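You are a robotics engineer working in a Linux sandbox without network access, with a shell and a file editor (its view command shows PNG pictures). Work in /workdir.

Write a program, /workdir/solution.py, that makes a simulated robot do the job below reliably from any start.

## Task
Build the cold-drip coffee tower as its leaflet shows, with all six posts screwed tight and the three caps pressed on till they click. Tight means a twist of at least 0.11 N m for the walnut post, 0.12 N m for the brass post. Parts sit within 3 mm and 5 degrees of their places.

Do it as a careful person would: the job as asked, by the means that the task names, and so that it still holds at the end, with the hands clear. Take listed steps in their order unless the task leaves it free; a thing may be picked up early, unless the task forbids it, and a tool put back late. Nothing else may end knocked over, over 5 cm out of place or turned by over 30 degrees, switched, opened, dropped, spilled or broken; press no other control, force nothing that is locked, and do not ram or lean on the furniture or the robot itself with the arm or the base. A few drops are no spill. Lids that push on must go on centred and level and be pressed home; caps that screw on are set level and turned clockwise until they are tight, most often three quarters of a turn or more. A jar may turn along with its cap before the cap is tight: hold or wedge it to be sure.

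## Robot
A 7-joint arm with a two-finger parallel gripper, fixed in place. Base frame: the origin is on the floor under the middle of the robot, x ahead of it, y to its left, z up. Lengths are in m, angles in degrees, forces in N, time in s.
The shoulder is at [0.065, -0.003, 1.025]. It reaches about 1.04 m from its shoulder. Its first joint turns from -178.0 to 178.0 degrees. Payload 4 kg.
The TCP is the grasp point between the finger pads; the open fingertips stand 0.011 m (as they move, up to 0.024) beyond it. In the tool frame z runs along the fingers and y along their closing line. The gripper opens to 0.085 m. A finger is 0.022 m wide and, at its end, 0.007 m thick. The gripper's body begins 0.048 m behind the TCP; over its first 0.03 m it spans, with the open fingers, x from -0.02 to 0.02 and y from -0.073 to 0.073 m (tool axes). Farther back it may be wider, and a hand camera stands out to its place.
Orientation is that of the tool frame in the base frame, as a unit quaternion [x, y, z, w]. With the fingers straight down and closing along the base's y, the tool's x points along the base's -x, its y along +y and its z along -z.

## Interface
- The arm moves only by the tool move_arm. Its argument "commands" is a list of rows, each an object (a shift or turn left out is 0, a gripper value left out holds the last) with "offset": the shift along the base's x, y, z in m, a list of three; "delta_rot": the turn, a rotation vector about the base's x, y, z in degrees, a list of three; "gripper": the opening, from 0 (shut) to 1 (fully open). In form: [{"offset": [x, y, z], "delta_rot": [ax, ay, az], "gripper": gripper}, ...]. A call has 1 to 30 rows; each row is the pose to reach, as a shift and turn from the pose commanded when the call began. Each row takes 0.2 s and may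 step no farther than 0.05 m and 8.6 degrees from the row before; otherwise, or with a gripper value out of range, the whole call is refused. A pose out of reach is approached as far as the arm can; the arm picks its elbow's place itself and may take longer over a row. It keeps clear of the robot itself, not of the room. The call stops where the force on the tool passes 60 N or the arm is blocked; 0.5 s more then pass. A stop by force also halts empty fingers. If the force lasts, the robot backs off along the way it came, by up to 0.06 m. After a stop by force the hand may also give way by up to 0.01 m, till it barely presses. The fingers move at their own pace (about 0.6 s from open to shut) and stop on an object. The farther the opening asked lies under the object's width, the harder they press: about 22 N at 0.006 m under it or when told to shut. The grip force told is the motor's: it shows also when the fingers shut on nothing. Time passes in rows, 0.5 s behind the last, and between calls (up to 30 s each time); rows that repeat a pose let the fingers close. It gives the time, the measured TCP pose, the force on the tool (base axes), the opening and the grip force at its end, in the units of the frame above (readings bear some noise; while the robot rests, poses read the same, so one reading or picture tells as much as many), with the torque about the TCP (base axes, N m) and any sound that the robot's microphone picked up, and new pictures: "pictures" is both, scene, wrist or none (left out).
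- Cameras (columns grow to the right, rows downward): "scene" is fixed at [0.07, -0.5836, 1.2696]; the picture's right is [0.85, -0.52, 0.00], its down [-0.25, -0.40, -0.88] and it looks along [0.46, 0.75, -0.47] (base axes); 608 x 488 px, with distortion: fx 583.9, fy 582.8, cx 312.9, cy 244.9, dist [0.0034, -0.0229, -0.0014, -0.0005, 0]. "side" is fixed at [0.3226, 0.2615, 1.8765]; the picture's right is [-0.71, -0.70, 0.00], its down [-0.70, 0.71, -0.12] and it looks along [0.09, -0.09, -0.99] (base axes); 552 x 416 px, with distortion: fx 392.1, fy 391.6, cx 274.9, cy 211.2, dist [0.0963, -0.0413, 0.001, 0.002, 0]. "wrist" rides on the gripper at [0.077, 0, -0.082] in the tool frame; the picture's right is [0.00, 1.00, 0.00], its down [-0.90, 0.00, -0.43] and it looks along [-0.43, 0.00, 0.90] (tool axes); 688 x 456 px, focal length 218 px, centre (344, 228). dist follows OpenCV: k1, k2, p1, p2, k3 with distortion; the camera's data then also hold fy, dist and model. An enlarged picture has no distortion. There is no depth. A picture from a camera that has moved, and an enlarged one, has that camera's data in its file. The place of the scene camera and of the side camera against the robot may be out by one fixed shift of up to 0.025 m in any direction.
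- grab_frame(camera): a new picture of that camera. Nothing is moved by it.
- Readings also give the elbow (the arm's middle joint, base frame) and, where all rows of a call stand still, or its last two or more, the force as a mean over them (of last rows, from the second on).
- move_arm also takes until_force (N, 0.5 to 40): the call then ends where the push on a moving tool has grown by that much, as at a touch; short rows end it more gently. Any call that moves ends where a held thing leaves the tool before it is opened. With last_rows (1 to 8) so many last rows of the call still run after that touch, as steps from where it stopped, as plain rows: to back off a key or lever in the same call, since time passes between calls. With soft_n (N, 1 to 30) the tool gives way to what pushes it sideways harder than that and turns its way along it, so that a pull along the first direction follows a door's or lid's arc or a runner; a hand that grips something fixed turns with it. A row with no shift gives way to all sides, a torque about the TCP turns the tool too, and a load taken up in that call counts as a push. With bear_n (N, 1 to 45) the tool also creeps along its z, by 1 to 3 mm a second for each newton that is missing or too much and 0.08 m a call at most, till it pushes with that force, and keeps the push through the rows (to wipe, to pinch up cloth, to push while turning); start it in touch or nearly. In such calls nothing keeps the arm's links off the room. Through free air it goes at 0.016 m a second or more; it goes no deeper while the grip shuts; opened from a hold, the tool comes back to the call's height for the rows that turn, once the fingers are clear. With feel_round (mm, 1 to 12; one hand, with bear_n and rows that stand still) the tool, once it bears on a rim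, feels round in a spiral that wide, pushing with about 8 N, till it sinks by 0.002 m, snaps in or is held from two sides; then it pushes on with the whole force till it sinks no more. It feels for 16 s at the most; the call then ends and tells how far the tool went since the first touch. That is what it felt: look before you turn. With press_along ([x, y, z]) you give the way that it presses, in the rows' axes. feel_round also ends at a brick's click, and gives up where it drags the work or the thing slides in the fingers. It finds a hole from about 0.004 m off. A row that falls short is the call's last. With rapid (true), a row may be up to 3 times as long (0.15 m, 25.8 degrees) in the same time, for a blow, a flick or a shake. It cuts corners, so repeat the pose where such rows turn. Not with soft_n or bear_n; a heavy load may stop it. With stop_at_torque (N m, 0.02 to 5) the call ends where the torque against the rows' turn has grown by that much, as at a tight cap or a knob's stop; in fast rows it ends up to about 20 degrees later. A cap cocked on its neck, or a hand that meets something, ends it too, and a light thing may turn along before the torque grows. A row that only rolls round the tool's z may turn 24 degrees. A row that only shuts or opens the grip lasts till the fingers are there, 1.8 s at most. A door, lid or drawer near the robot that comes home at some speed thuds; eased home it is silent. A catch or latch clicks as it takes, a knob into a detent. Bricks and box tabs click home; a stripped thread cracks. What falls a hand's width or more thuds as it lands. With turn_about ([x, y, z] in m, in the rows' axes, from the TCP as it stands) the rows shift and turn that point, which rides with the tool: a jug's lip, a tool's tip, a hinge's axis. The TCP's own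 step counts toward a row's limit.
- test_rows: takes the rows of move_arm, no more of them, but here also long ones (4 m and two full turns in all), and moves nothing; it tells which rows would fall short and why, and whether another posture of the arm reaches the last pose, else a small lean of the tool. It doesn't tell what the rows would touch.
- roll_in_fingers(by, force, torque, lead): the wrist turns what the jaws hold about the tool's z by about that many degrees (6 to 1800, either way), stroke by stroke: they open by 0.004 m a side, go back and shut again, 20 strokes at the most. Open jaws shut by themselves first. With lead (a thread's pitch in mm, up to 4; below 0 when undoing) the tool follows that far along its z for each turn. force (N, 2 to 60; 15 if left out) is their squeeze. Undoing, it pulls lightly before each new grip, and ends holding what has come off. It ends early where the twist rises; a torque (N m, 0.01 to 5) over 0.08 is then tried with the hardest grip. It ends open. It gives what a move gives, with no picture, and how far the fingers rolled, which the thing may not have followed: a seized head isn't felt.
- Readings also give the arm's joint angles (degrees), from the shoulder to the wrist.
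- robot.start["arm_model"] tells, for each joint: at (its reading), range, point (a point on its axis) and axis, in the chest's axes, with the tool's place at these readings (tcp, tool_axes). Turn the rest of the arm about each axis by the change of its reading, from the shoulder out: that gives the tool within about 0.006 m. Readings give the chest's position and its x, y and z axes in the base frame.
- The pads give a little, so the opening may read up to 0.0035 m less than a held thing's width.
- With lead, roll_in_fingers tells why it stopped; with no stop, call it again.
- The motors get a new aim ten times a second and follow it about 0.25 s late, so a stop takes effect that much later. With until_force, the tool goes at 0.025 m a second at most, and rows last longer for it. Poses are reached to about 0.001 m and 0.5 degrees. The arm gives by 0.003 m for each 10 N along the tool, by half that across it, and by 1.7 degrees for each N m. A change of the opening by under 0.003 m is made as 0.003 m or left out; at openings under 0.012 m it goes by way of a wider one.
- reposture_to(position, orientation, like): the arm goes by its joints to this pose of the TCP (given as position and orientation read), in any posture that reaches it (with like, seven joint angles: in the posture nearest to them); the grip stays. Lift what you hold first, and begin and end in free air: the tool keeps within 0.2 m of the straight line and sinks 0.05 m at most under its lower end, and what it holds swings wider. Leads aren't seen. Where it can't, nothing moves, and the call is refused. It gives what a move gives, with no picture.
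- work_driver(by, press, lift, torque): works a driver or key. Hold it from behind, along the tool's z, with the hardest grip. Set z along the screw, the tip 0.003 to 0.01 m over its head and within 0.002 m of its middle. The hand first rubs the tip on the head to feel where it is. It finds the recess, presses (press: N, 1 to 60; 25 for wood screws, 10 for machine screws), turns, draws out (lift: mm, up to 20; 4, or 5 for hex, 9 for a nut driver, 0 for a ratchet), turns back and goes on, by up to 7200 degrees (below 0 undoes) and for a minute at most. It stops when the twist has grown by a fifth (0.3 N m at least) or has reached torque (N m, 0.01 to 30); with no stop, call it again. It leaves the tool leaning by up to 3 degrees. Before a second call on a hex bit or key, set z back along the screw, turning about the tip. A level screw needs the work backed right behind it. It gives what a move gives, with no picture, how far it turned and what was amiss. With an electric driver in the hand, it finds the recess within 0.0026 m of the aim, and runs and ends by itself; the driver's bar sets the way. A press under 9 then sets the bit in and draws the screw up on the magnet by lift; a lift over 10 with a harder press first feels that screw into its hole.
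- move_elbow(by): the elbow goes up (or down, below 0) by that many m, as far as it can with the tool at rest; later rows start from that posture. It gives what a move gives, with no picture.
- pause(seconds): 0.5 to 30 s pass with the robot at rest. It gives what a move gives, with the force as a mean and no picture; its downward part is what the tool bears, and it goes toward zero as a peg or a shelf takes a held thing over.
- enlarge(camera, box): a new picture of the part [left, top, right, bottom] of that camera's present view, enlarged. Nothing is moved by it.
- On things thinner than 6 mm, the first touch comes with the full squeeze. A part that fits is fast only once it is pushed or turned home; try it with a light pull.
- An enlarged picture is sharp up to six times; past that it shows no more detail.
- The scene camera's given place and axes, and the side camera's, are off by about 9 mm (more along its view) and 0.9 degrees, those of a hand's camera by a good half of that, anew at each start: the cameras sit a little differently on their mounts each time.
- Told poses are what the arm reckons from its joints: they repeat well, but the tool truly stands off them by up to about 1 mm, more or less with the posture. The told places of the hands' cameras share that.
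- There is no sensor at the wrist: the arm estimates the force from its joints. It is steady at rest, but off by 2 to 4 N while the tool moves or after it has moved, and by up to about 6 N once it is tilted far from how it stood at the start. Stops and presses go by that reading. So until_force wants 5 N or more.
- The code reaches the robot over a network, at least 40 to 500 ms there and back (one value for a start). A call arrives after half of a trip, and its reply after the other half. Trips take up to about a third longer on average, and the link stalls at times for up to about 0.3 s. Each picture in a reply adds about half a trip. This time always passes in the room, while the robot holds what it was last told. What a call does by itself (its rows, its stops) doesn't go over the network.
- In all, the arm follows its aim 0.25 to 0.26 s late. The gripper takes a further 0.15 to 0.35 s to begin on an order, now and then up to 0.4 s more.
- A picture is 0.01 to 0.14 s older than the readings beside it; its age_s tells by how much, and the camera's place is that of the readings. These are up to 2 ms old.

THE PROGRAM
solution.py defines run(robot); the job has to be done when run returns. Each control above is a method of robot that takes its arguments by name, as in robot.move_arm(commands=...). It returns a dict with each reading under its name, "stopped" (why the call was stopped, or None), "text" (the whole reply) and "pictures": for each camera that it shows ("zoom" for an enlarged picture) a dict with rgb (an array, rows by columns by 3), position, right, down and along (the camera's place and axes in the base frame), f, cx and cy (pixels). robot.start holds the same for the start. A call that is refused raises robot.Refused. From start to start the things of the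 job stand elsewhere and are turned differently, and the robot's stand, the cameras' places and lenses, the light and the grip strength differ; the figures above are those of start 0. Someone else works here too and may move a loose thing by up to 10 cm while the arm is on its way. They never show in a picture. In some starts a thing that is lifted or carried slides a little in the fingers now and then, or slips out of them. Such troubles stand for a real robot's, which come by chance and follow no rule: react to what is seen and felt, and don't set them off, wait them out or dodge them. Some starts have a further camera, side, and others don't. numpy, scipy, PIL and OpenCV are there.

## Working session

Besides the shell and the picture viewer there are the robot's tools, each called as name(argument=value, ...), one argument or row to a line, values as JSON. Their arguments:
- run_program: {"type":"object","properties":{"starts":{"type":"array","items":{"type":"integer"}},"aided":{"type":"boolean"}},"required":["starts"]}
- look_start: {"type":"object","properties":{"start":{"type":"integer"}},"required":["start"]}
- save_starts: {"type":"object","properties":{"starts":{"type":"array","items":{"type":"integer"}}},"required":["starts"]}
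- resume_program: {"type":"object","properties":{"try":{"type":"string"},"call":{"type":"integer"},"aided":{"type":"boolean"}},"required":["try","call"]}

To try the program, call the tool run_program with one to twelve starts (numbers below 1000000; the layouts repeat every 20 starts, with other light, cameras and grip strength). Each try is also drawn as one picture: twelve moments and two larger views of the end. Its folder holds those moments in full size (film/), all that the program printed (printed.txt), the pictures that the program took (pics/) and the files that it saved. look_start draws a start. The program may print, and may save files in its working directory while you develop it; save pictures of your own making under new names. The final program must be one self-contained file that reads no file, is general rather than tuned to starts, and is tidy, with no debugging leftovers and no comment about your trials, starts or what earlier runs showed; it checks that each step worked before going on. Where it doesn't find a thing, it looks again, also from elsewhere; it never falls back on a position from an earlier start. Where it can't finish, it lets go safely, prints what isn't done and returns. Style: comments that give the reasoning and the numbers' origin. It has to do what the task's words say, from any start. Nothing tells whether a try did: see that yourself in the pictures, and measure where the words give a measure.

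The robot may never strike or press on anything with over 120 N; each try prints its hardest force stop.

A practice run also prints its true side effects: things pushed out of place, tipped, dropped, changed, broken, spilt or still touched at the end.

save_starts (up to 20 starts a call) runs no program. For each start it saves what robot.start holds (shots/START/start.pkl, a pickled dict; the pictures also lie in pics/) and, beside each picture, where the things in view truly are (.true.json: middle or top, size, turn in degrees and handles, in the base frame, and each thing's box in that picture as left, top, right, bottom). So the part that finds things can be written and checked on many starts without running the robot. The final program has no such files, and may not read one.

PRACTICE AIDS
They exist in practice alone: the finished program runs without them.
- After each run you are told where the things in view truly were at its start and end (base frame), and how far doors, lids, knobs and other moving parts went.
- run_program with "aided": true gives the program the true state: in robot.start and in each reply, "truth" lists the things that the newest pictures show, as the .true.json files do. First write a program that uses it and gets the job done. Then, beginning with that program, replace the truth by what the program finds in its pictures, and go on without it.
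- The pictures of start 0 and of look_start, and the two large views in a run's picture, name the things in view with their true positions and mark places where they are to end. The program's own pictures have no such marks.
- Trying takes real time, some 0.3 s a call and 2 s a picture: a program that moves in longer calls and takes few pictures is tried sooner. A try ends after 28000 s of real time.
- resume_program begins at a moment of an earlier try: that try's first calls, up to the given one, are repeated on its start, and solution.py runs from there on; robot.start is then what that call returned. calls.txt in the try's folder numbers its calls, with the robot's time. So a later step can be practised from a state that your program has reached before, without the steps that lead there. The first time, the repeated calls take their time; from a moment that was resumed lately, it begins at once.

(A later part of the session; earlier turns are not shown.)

View /workdir/pics/m_scene0.png

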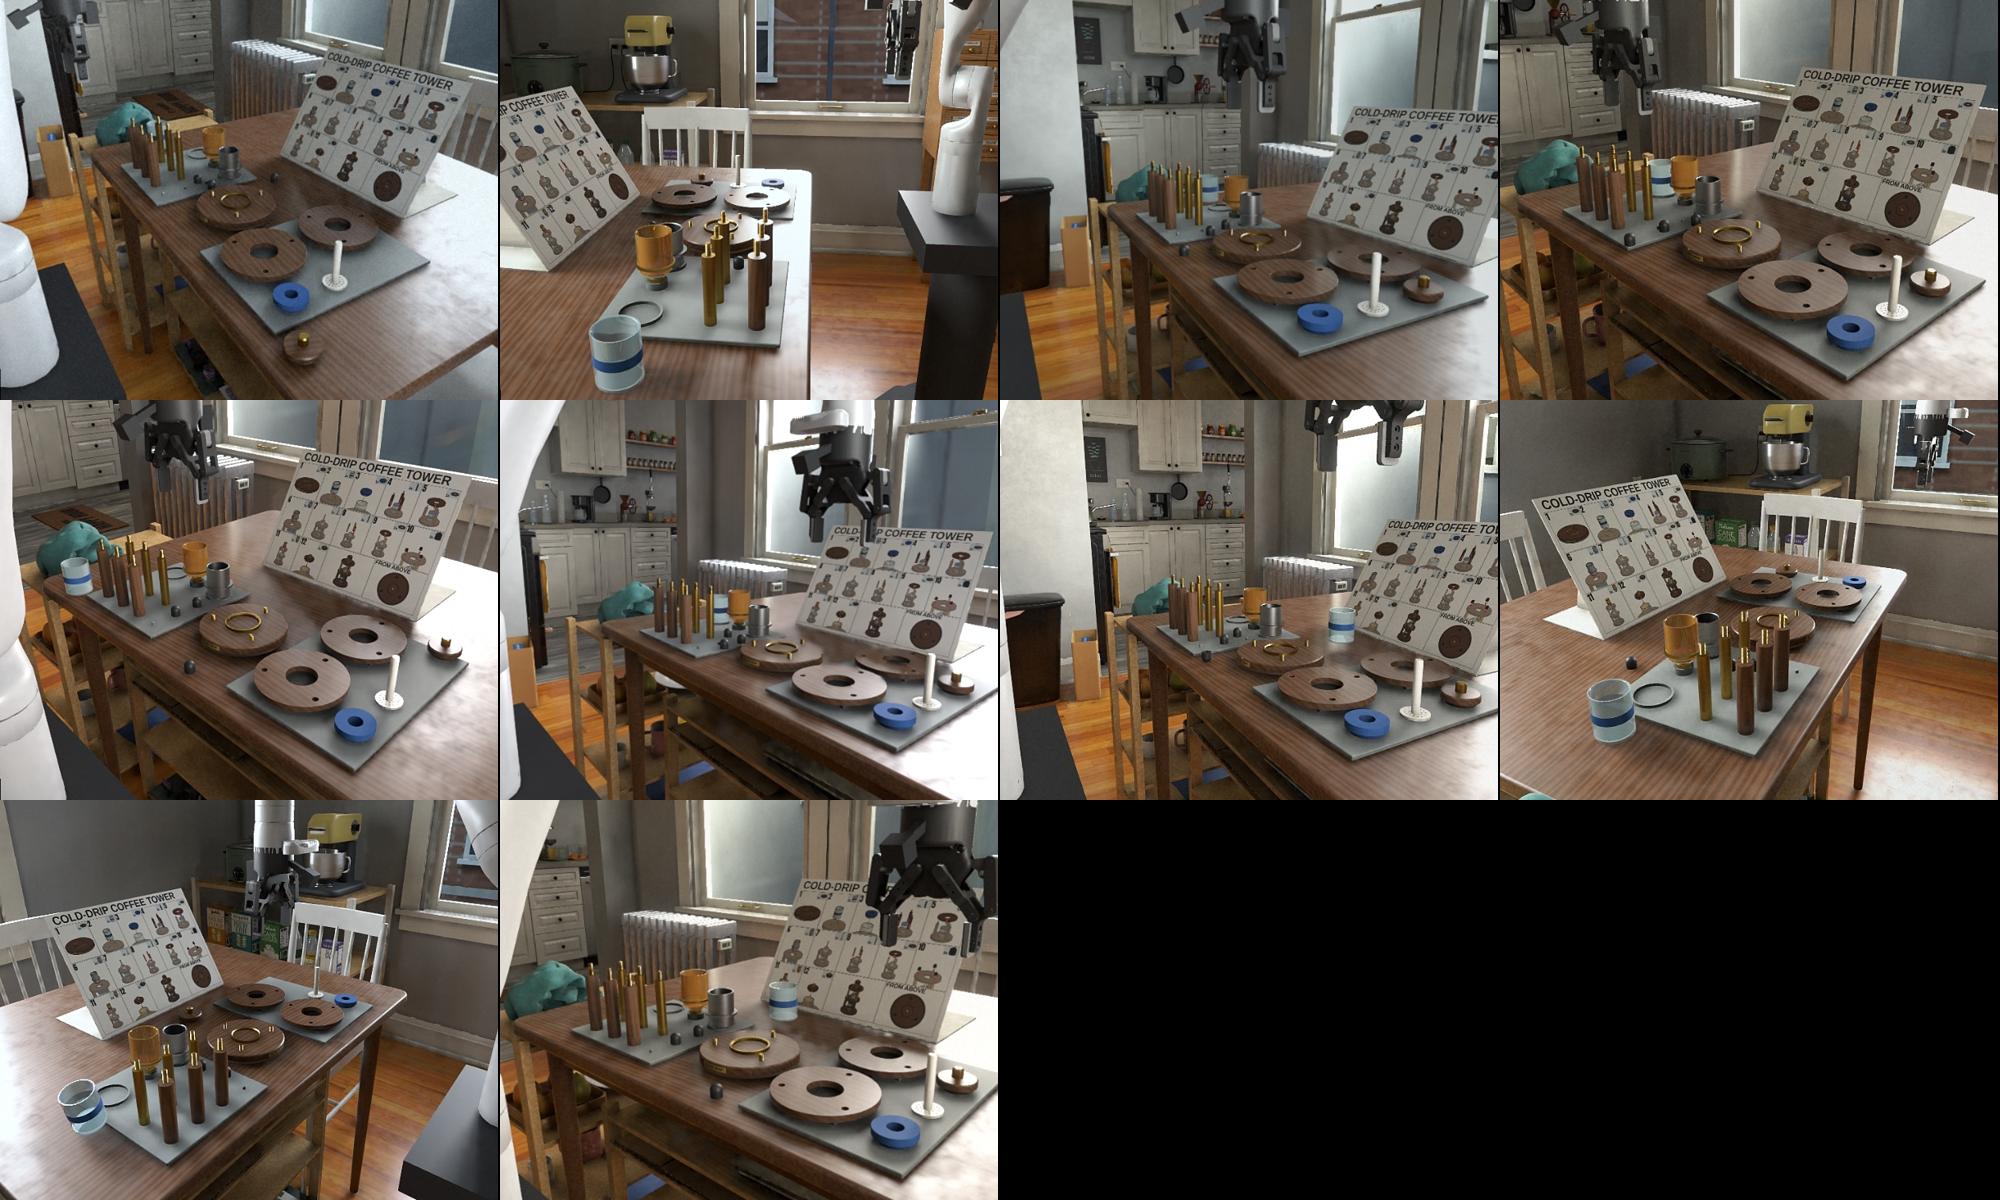

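View /workdir/pics/m_scene1.png

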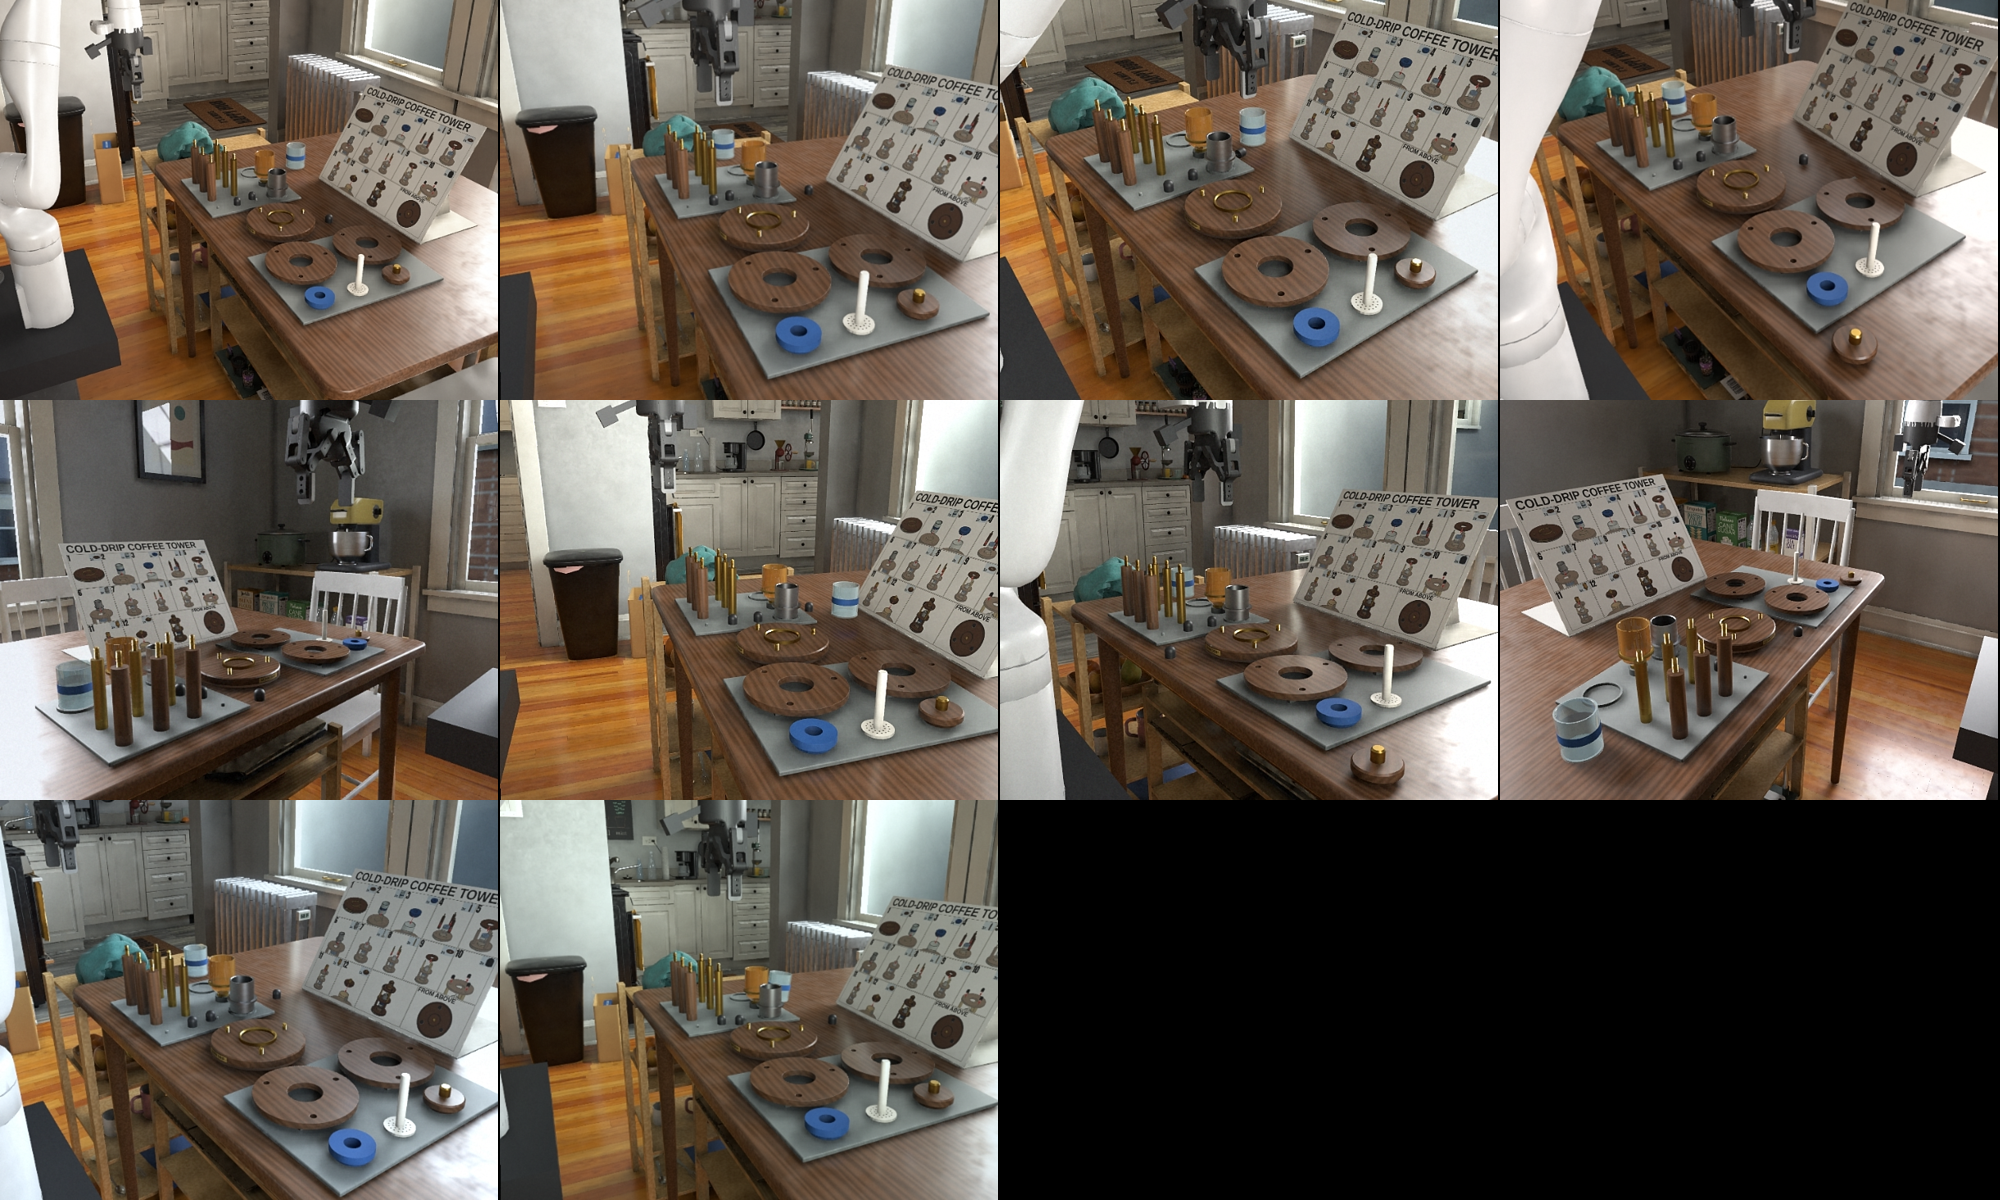

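```bash
cd /workdir; python3 -c "
import json,glob,pickle,numpy as np
for s in range(20):
    T={}
    for f in glob.glob(f'shots/{s}/pics/*.true.json'):
        for t in json.load(open(f))['things']:
            T[(t['name'],tuple(t['centre']))]=t
    b=[t for t in T.values() if t['name']=='tower base'][0]
    print('START',s,'base',b['centre'],b['yaw'], len(T))
    o=''
    for k in sorted(T): 
        t=T[k]; 
        rel=np.round((np.array(t['centre'])-[b['centre'][0],b['centre'][1],0])*1000).astype(int).tolist()
        if t['name'] in ('post cap','jar lid','blue-banded beaker') or t['yaw']!=-90 or t['tilt'] or s in (0,19): o+=f\"  {t['name'][-8:]} {rel} t{t['tilt']}\"
    print(o)
"
```

```text
START 0 base [0.52, 0.2, 0.767] -90.0 16
  ater jar [65, 220, 805] t0  aker lid [-80, -313, 766] t0  d beaker [1, 434, 785] t0  ass post [-40, 255, 819] t0  ass post [-40, 315, 819] t0  p screen [10, -313, 799] t0  jar lid [-123, -401, 766] t0  post cap [-15, 156, 768] t0  post cap [152, 78, 760] t0  ng shelf [-52, -190, 771] t0  ng shelf [120, -190, 771] t0  lter cup [65, 145, 793] t0  wer base [0, 0, 767] t0  nut post [-105, 195, 823] t0  nut post [-105, 255, 823] t0  nut post [-105, 315, 823] t0
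START 1 base [0.57, 0.25, 0.767] -90.0 16
  d beaker [48, 431, 785] t0  jar lid [105, -313, 774] t0  post cap [-55, 140, 768] t0  post cap [149, -22, 760] t0
START 2 base [0.57, 0.2, 0.767] -90.0 16
  d beaker [84, 432, 785] t0  jar lid [105, -313, 774] t0  post cap [-132, 41, 760] t0  post cap [-48, 112, 768] t0
START 3 base [0.62, 0.2, 0.767] -90.0 16
  d beaker [65, 305, 793] t0  jar lid [105, -313, 774] t0  post cap [-129, 115, 768] t0  post cap [-51, 127, 768] t0
START 4 base [0.52, 0.1, 0.767] -90.0 16
  d beaker [-133, 397, 785] t0  jar lid [195, -310, 774] t0  post cap [-148, -25, 760] t0  post cap [-55, 140, 768] t0
START 5 base [0.62, 0.1, 0.767] -90.0 16
  d beaker [65, 305, 793] t0  jar lid [105, -313, 774] t0  post cap [-62, 112, 768] t0  post cap [-1, 179, 768] t0
START 6 base [0.57, 0.2, 0.767] -90.0 16
  d beaker [196, 56, 785] t0  jar lid [123, -312, 774] t0  post cap [-127, 69, 760] t180  post cap [-55, 140, 768] t0
START 7 base [0.62, 0.1, 0.767] -90.0 16
  d beaker [64, 391, 785] t0  jar lid [105, -313, 774] t0  post cap [-40, 162, 768] t0  post cap [164, 239, 760] t0
START 8 base [0.57, 0.1, 0.767] -90.0 16
  d beaker [35, 375, 790] t12  jar lid [191, -14, 766] t0  post cap [-55, 128, 768] t0  post cap [153, 139, 760] t0
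START 9 base [0.57, 0.15, 0.767] -90.0 16
  d beaker [207, 95, 785] t0  jar lid [105, -313, 774] t0  post cap [-132, -56, 760] t0  post cap [-47, 136, 768] t0
START 10 base [0.62, 0.1, 0.767] -90.0 16
  d beaker [218, 313, 785] t0  jar lid [105, -313, 774] t0  post cap [-55, 140, 768] t0  post cap [120, -32, 760] t0
START 11 base [0.57, 0.2, 0.767] -90.0 16
  d beaker [67, 451, 785] t0  jar lid [105, -313, 774] t0  post cap [-55, 140, 768] t0  post cap [166, 138, 760] t0
START 12 base [0.52, 0.1, 0.767] -90.0 16
  d beaker [201, 225, 785] t0  jar lid [105, -313, 774] t0  post cap [-59, 127, 768] t0  post cap [138, 178, 759] t86
START 13 base [0.52, 0.25, 0.767] -90.0 16
  d beaker [98, 411, 785] t0  jar lid [-119, -402, 766] t0  post cap [-55, 140, 768] t0  post cap [168, 8, 760] t0
START 14 base [0.52, 0.3, 0.767] -90.0 16
  d beaker [65, 305, 793] t0  jar lid [-42, -393, 766] t0  post cap [-122, 65, 760] t0  post cap [-55, 140, 768] t0
START 15 base [0.62, 0.15, 0.767] -90.0 16
  d beaker [204, 144, 785] t0  jar lid [105, -313, 774] t0  post cap [-55, 140, 768] t0  post cap [141, 196, 760] t0
START 16 base [0.52, 0.25, 0.767] -90.0 16
  d beaker [84, 425, 785] t0  jar lid [-125, -421, 766] t0  post cap [-143, 43, 760] t0  post cap [-55, 140, 768] t0
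START 17 base [0.62, 0.15, 0.767] -90.0 16
  d beaker [-1, 404, 785] t0  jar lid [-111, -403, 766] t0  post cap [-116, -65, 760] t0  post cap [-55, 140, 768] t0
START 18 base [0.52, 0.15, 0.767] -90.0 16
  d beaker [114, 426, 785] t0  jar lid [105, -313, 774] t0  post cap [-55, 140, 768] t0  post cap [180, 177, 760] t0
START 19 base [0.57, 0.1, 0.767] -90.0 16
  ater jar [65, 220, 805] t0  aker lid [-80, -313, 766] t0  d beaker [152, 270, 788] t8  ass post [-40, 255, 819] t0  ass post [-40, 315, 819] t0  p screen [10, -313, 799] t0  jar lid [105, -313, 774] t0  post cap [-55, 140, 768] t0  post cap [180, 64, 760] t0  ng shelf [-52, -190, 771] t0  ng shelf [120, -190, 771] t0  lter cup [65, 145, 793] t0  wer base [0, 0, 767] t0  nut post [-105, 195, 823] t0  nut post [-105, 255, 823] t0  nut post [-105, 315, 823] t0
```

```bash
cd /workdir; mkdir -p dev; cat > dev/lib0.py <<'E'
import numpy as np, time
from scipy.spatial.transform import Rotation as Rot
DOWN = np.array([[-1.,0,0],[0,1,0],[0,0,-1]])
def Rz(a): return Rot.from_euler('z',a,degrees=True).as_matrix()
def Ry(a): return Rot.from_euler('y',a,degrees=True).as_matrix()
def Rx(a): return Rot.from_euler('x',a,degrees=True).as_matrix()
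class Arm:
    def __init__(s,robot):
        s.r=robot; s.last=robot.start
    @property
    def p(s): return np.array(s.last['position'])
    @property
    def R(s): return Rot.from_quat(s.last['orientation']).as_matrix()
    def move(s,rows,**k):
        s.last=s.r.move_arm(commands=rows,**k); return s.last
    def goto(s,p,R=None,g=None,step=0.04,hold=1,**k):
        p=np.array(p,float); R=s.R if R is None else R
        d=p-s.p; w=Rot.from_matrix(R@s.R.T).as_rotvec(degrees=True)
        n=max(1,int(np.ceil(max(np.linalg.norm(d)/step,np.linalg.norm(w)/8))))
        rows=[dict(offset=(d*min(i,n)/n).tolist(),delta_rot=(w*min(i,n)/n).tolist()) for i in range(1,n+1+hold)]
        if g is not None:
            for r in rows: r['gripper']=g
        return s.move(rows,**k)
E
cat > solution.py <<'E'
import sys; sys.path.insert(0,'/workdir/dev')
from lib0 import *
def run(robot):
    a=Arm(robot)
    t=time.time()
    r=a.goto([0.55,0.2,1.0],DOWN,pictures='wrist'); print(r['text']); print(r.keys())
    r=robot.enlarge(camera='wrist',box=[229,152,459,304])
    print(r['text'])
    r=a.goto([0.55,0.2,0.86],DOWN,g=0,pictures='wrist'); print(r['text'])
    r=robot.enlarge(camera='wrist',box=[229,152,459,304])
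    r=a.goto([0.55,0.2,0.96],DOWN,g=1)
    r=a.goto([0.55,0.42,0.96],DOWN,g=1,pictures='wrist'); print(r['text'])
    r=a.goto([0.58,0.0,0.96],DOWN,g=1,pictures='wrist'); print(r['text'])
    r=a.goto([0.60,0.12,1.02],Ry(-35)@DOWN,g=1,pictures='wrist'); print(r['text'])
    for b in ([194,100,344,200],[344,100,494,200],[194,190,344,290],[344,190,494,290]):
        r=robot.enlarge(camera='wrist',box=b)
    print(robot.test_rows(commands=[dict(offset=[0.3,0.1,0.2])])['text'])
    print(time.time()-t)
E
```

```text
(no output)
```

run_program(
  starts=[0],
)

```text
start 0: the program ran to its end; ended at 20 s after 13 calls; force stops 0; side effects: none; picture: runs/003_start0/film.png
truly, at the start (base frame, m): tower base middle [0.52, 0.2, 0.767], turned -90.0 degrees; ring shelf middle [0.468, 0.01, 0.771], turned -90.0 degrees; ring shelf middle [0.64, 0.01, 0.771], turned -90.0 degrees; blue-banded beaker middle [0.521, 0.634, 0.785], turned 168.0 degrees; beaker lid middle [0.44, -0.113, 0.766], turned -90.0 degrees; steel filter cup middle [0.585, 0.345, 0.793], turned -90.0 degrees; drip screen middle [0.53, -0.113, 0.799], turned -90.0 degrees; amber water jar middle [0.585, 0.42, 0.805], turned -90.0 degrees; jar lid middle [0.397, -0.201, 0.766], turned -18.0 degrees; walnut post middle [0.415, 0.515, 0.823], turned -90.0 degrees; brass post middle [0.48, 0.515, 0.819], turned -90.0 degrees; post cap middle [0.672, 0.278, 0.76], turned -72.0 degrees; walnut post middle [0.415, 0.455, 0.823], turned -90.0 degrees; brass post middle [0.48, 0.455, 0.819], turned -90.0 degrees; post cap middle [0.505, 0.356, 0.768], turned -28.0 degrees; walnut post middle [0.415, 0.395, 0.823], turned -90.0 degrees
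truly, at the end (base frame, m): tower base middle [0.52, 0.2, 0.767], turned -90.0 degrees; ring shelf middle [0.468, 0.01, 0.771], turned -90.0 degrees; ring shelf middle [0.64, 0.01, 0.771], turned -90.0 degrees; blue-banded beaker middle [0.521, 0.634, 0.785], turned 168.0 degrees; beaker lid middle [0.44, -0.113, 0.766], turned -90.0 degrees; steel filter cup middle [0.585, 0.345, 0.793], turned -90.0 degrees; drip screen middle [0.53, -0.113, 0.799], turned -90.0 degrees; amber water jar middle [0.585, 0.42, 0.805], turned -90.0 degrees; jar lid middle [0.397, -0.201, 0.766], turned -18.0 degrees; walnut post middle [0.415, 0.515, 0.823], turned -90.0 degrees; brass post middle [0.48, 0.515, 0.819], turned -90.0 degrees; post cap middle [0.672, 0.278, 0.76], turned -72.0 degrees; walnut post middle [0.415, 0.455, 0.823], turned -90.0 degrees; brass post middle [0.48, 0.455, 0.819], turned -90.0 degrees; post cap middle [0.505, 0.356, 0.768], turned -28.0 degrees; walnut post middle [0.415, 0.395, 0.823], turned -90.0 degrees
nt angles: [24.3, 31.9, 4.1, 71.5, -2.2, 76.7, 159.7]
elbow: [0.2649, 0.087, 1.382]
joints allow a turn about the tool's z of: [360.0, -20.0]
chest position: [0.0001, -0.0001, 1.0249]
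chest axes: [[1.0, 0.0, 0.0], [0.0, 1.0, 0.0], [0.0, 0.0, 1.0]]
dict_keys(['stopped', 'text', 'time', 'position', 'orientation', 'force', 'moment', 'width', 'finger_force', 'joint angles', 'elbow', "joints allow a turn about the tool's z of", 'chest position', 'chest axes', 'pictures'])
2.99 times; it has an f, cx and cy of its own
time: 6.2
position: [0.5503, 0.2002, 0.8599]
orientation: [-0.001, 1.0, -0.003, -0.001]
force: [1.1, 1.5, 0.0]
moment: [0.01, 0.21, 0.04]
width: 0.0
finger_force: 18.1
joint angles: [24.4, 40.0, 3.8, 84.4, -2.6, 55.8, 160.1]
elbow: [0.3089, 0.107, 1.3471]
joints allow a turn about the tool's z of: [360.0, -60.0]
chest position: [0.0001, -0.0001, 1.0249]
chest axes: [[1.0, 0.0, 0.0], [0.0, 1.0, 0.0], [0.0, 0.0, 1.0]]
time: 11.1
position: [0.5496, 0.4204, 0.9588]
orientation: [-0.001, 1.0, 0.0, -0.002]
force: [0.6, 1.3, -0.9]
moment: [-0.02, 0.05, -0.02]
width: 0.0853
finger_force: 0.0
joint angles: [41.4, 52.0, 2.9, 40.7, -2.5, 87.4, 140.7]
elbow: [0.3128, 0.2152, 1.283]
joints allow a turn about the tool's z of: [330.0, -40.0]
chest position: [0.0001, -0.0001, 1.0249]
chest axes: [[1.0, 0.0001, 0.0], [-0.0001, 1.0, 0.0], [0.0, 0.0, 1.0]]
time: 14.6
position: [0.5804, -0.0004, 0.9601]
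orientation: [-0.001, 1.0, 0.001, -0.001]
force: [-0.3, 2.0, -0.2]
moment: [-0.19, -0.13, -0.19]
width: 0.0853
finger_force: 0.1
joint angles: [-11.0, 34.0, -18.6, 77.4, 10.8, 70.4, 171.8]
elbow: [0.2879, -0.0501, 1.3751]
joints allow a turn about the tool's z of: [360.0, -40.0]
chest position: [0.0001, -0.0001, 1.0249]
chest axes: [[1.0, -0.0001, 0.0], [0.0001, 1.0, 0.0], [0.0, 0.0, 1.0]]
time: 16.9
position: [0.5993, 0.1204, 1.0204]
orientation: [0.002, 0.953, -0.003, 0.302]
force: [-0.4, 0.1, 0.8]
moment: [0.07, -0.07, -0.09]
width: 0.0853
finger_force: 0.1
joint angles: [13.0, 15.4, -7.0, 104.8, 27.9, 29.2, 139.8]
elbow: [0.1691, 0.0201, 1.4309]
joints allow a turn about the tool's z of: [360.0, -60.0]
chest position: [0.0001, -0.0001, 1.0249]
chest axes: [[1.0, 0.0001, 0.0], [-0.0001, 1.0, 0.0], [0.0, 0.0, 1.0]]
would fall short: row 1 (row 1: joint 4 at its end (1 is at the shoulder); short by 0.093 m and 0.0 degrees; no clear posture reaches the last pose from here; it does with the tool turned by [0.0, -30.0, 0.0] degrees about the base axes)
35.36121582984924
```

```bash
cd /workdir; ls runs/003_start0/pics; cat > dev/mont.py <<'E'
import sys
from PIL import Image, ImageDraw
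def mont(files,out,cols=2,w=688):
    ims=[Image.open(f).convert('RGB') for f in files]
    ims=[im.resize((w,int(im.height*w/im.width)),Image.LANCZOS) if im.width!=w else im for im in ims]
    h=max(i.height for i in ims); rows=(len(ims)+cols-1)//cols
    M=Image.new('RGB',(w*cols,h*rows))
    for i,im in enumerate(ims):
        ImageDraw.Draw(im).text((3,3),files[i].split('/')[-1],fill=(255,255,0))
        M.paste(im,((i%cols)*w,(i//cols)*h))
    M.save(out)
if __name__=='__main__':
    mont(sys.argv[4:],sys.argv[1],int(sys.argv[2]),int(sys.argv[3]))
E
python3 dev/mont.py pics/a.png 2 688 runs/003_start0/pics/00[1-6]*.png;python3 dev/mont.py pics/b.png 2 688 runs/003_start0/pics/00[89]*.png runs/003_start0/pics/01*.png
```

```text
000_scene.json
000_scene.png
000_side.json
000_side.png
000_wrist.json
000_wrist.png
001_wrist.json
001_wrist.png
002_zoom.json
002_zoom.png
003_wrist.json
003_wrist.png
005_zoom.json
005_zoom.png
007_wrist.json
007_wrist.png
008_wrist.json
008_wrist.png
010_wrist.json
010_wrist.png
011_zoom.json
011_zoom.png
012_zoom.json
012_zoom.png
013_zoom.json
013_zoom.png
014_zoom.json
014_zoom.png
```

View /workdir/pics/a.png

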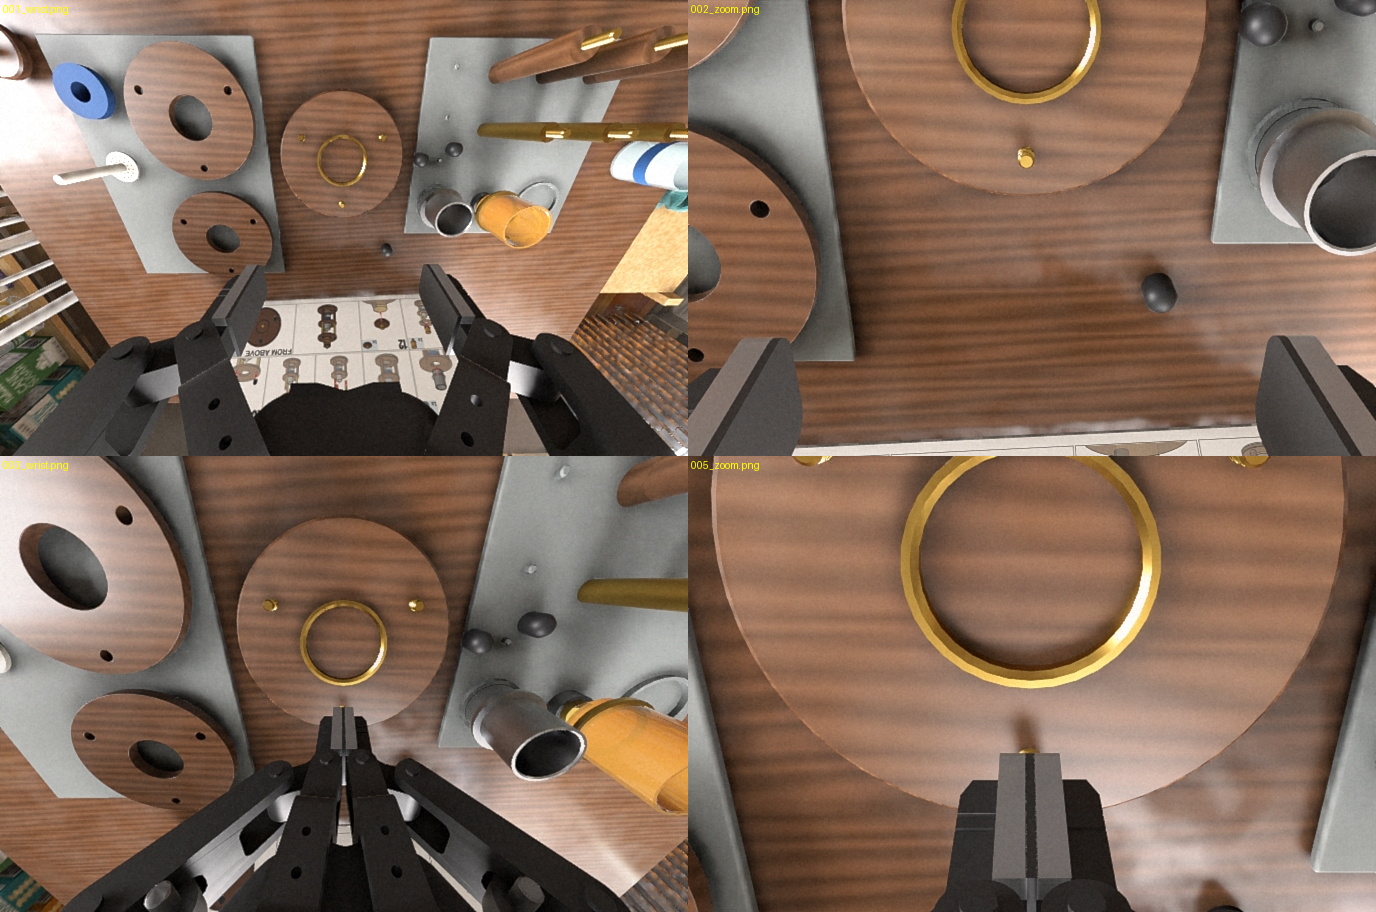

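View /workdir/pics/b.png

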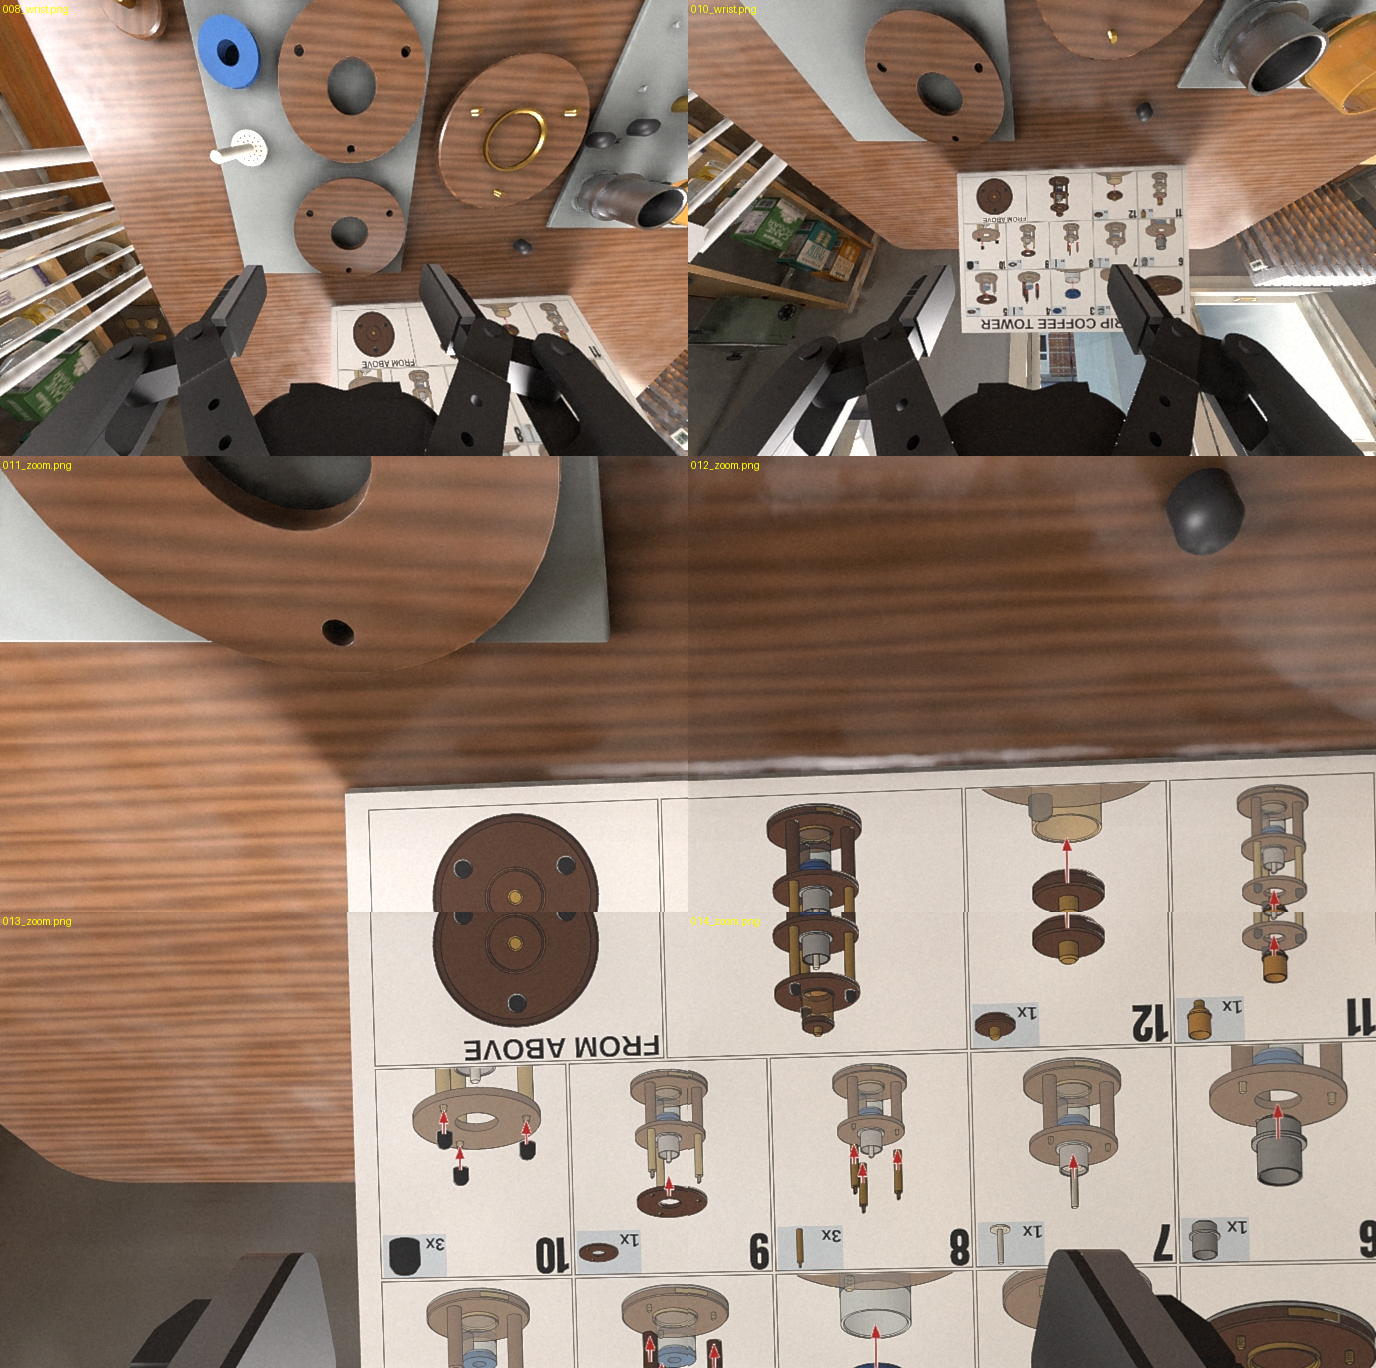

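```bash
cd /workdir; cat >> dev/lib0.py <<'E'

import pickle
def yaw_goto(a,p,psi0,psi1,g=None,tilt=None):
    n=max(1,int(np.ceil(abs(psi1-psi0)/120)))
    p0=a.p
    for i in range(1,n+1):
        a.goto(p0+(np.array(p)-p0)*i/n,Rz(psi0+(psi1-psi0)*i/n)@DOWN,g=g)
def wcam(a):
    R=a.R; pos=a.p+R@np.array([0.077,0,-0.082])
    return pos,R@np.array([0,1,0.]),R@np.array([-0.902,0,-0.431]),R@np.array([-0.431,0,0.902])
def zoom(a,P,rad,log=None,tag=''):
    pos,r,d,al=wcam(a); q=np.array(P)-pos
    u=344+218.1*q@r/(q@al); v=228+218.1*q@d/(q@al); h=max(38,218.1*rad/(q@al)); w=h*688/456
    u=np.clip(u,w,688-w); v=np.clip(v,h,456-h)
    z=a.r.enlarge(camera='wrist',box=[int(u-w),int(v-h),int(u+w),int(v+h)])['pictures']['zoom']
    if log is not None: log.append(dict(tag=tag,pic=z,p=a.p,R=a.R,j=a.last['joint angles'],w=a.last['width']))
    return z
E
cat > solution.py <<'E'
import sys,os; sys.path.insert(0,'/workdir/dev')
from lib0 import *
def run(robot):
    a=Arm(robot); log=[]
    print(os.getcwd())
    B=np.array([0.52,0.2,0.772]); S=np.array([0.468,0.01,0.776])
    a.goto([0.52,0.2,1.0],DOWN)
    psi=0
    for p in (-10,-90,-180,-270):
        R=Rz(p)@DOWN
        for h in (0.85,0.97):
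            if h<0.9 : 
                yaw_goto(a,S*[1,1,0]+[0,0,0.97]-R[:,0]*0.03,psi,p); psi=p
            a.goto(S*[1,1,0]+[0,0,h]-R[:,0]*0.03,R,hold=2)
            zoom(a,S,0.09,log,'shelf')
        zoom(a,B,0.09,log,'base')
    yaw_goto(a,[0.52,0.2,1.0],psi,-180); psi=-180
    R=Rz(-180)@DOWN
    a.goto([0.50,0.2,0.86],R,hold=2); zoom(a,B,0.075,log,'base')
    a.goto([0.50,0.2,1.0],R)
    # side views
    R=Rx(35)@Rz(-270)@DOWN
    yaw_goto(a,[0.5,0.2,1.0],psi,-270)
    a.goto([0.54,0.22,0.96],R,hold=2,pictures='wrist')
    for P,r,t in (([0.585,0.345,0.793],0.05,'cup'),([0.585,0.42,0.805],0.06,'jar'),([0.415,0.395,0.823],0.08,'wal'),([0.48,0.395,0.823],0.08,'brass'),([0.49,0.34,0.768],0.03,'cap'),([0.521,0.634,0.785],0.05,'beaker')):
        zoom(a,P,r,log,t)
    pickle.dump(log,open('survey0.pkl','wb'))
    for P,r in (([0.585,0.345,0.793],0.05),([0.585,0.42,0.805],0.06),([0.44,-0.113,0.766],0.04),([0.53,-0.113,0.8],0.05),([0.397,-0.201,0.766],0.04),([0.468,0.01,0.771],0.06)):
        c=robot.start['pictures']['scene']; q=np.array(P)-c['position']; z=q@c['along']
        u=c['cx']+c['f']*q@c['right']/z; v=c['cy']+c['f']*q@c['down']/z; h=max(41,c['f']*r/z); w=h*608/488
        robot.enlarge(camera='scene',box=[int(u-w),int(v-h),int(u+w),int(v+h)])
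E
```

```text
(no output)
```

run_program(
  starts=[0],
)

```text
start 0: the program ran to its end; ended at 60 s after 43 calls; force stops 0; side effects: none; picture: runs/004_start0/film.png
truly, at the start (base frame, m): tower base middle [0.52, 0.2, 0.767], turned -90.0 degrees; ring shelf middle [0.468, 0.01, 0.771], turned -90.0 degrees; ring shelf middle [0.64, 0.01, 0.771], turned -90.0 degrees; blue-banded beaker middle [0.521, 0.634, 0.785], turned 168.0 degrees; beaker lid middle [0.44, -0.113, 0.766], turned -90.0 degrees; steel filter cup middle [0.585, 0.345, 0.793], turned -90.0 degrees; drip screen middle [0.53, -0.113, 0.799], turned -90.0 degrees; amber water jar middle [0.585, 0.42, 0.805], turned -90.0 degrees; jar lid middle [0.397, -0.201, 0.766], turned -18.0 degrees; walnut post middle [0.415, 0.515, 0.823], turned -90.0 degrees; brass post middle [0.48, 0.515, 0.819], turned -90.0 degrees; post cap middle [0.672, 0.278, 0.76], turned -72.0 degrees; walnut post middle [0.415, 0.455, 0.823], turned -90.0 degrees; brass post middle [0.48, 0.455, 0.819], turned -90.0 degrees; post cap middle [0.505, 0.356, 0.768], turned -28.0 degrees; walnut post middle [0.415, 0.395, 0.823], turned -90.0 degrees
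truly, at the end (base frame, m): tower base middle [0.52, 0.2, 0.767], turned -90.0 degrees; ring shelf middle [0.468, 0.01, 0.771], turned -90.0 degrees; ring shelf middle [0.64, 0.01, 0.771], turned -90.0 degrees; blue-banded beaker middle [0.521, 0.634, 0.785], turned 168.0 degrees; beaker lid middle [0.44, -0.113, 0.766], turned -90.0 degrees; steel filter cup middle [0.585, 0.345, 0.793], turned -90.0 degrees; drip screen middle [0.53, -0.113, 0.799], turned -90.0 degrees; amber water jar middle [0.585, 0.42, 0.805], turned -90.0 degrees; jar lid middle [0.397, -0.201, 0.766], turned -18.0 degrees; walnut post middle [0.415, 0.515, 0.823], turned -90.0 degrees; brass post middle [0.48, 0.515, 0.819], turned -90.0 degrees; post cap middle [0.672, 0.278, 0.76], turned -72.0 degrees; walnut post middle [0.415, 0.455, 0.823], turned -90.0 degrees; brass post middle [0.48, 0.455, 0.819], turned -90.0 degrees; post cap middle [0.505, 0.356, 0.768], turned -28.0 degrees; walnut post middle [0.415, 0.395, 0.823], turned -90.0 degrees
/workdir/runs/004_start0
```

```bash
cd /workdir; ls runs/004_start0/pics/*.png | wc -l; F=(runs/004_start0/pics/*zoom.png); python3 dev/mont.py pics/a.png 3 600 ${F[@]:13:12};  python3 dev/mont.py pics/b.png 4 400 ${F[@]:0:13}
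```

```text
29
```

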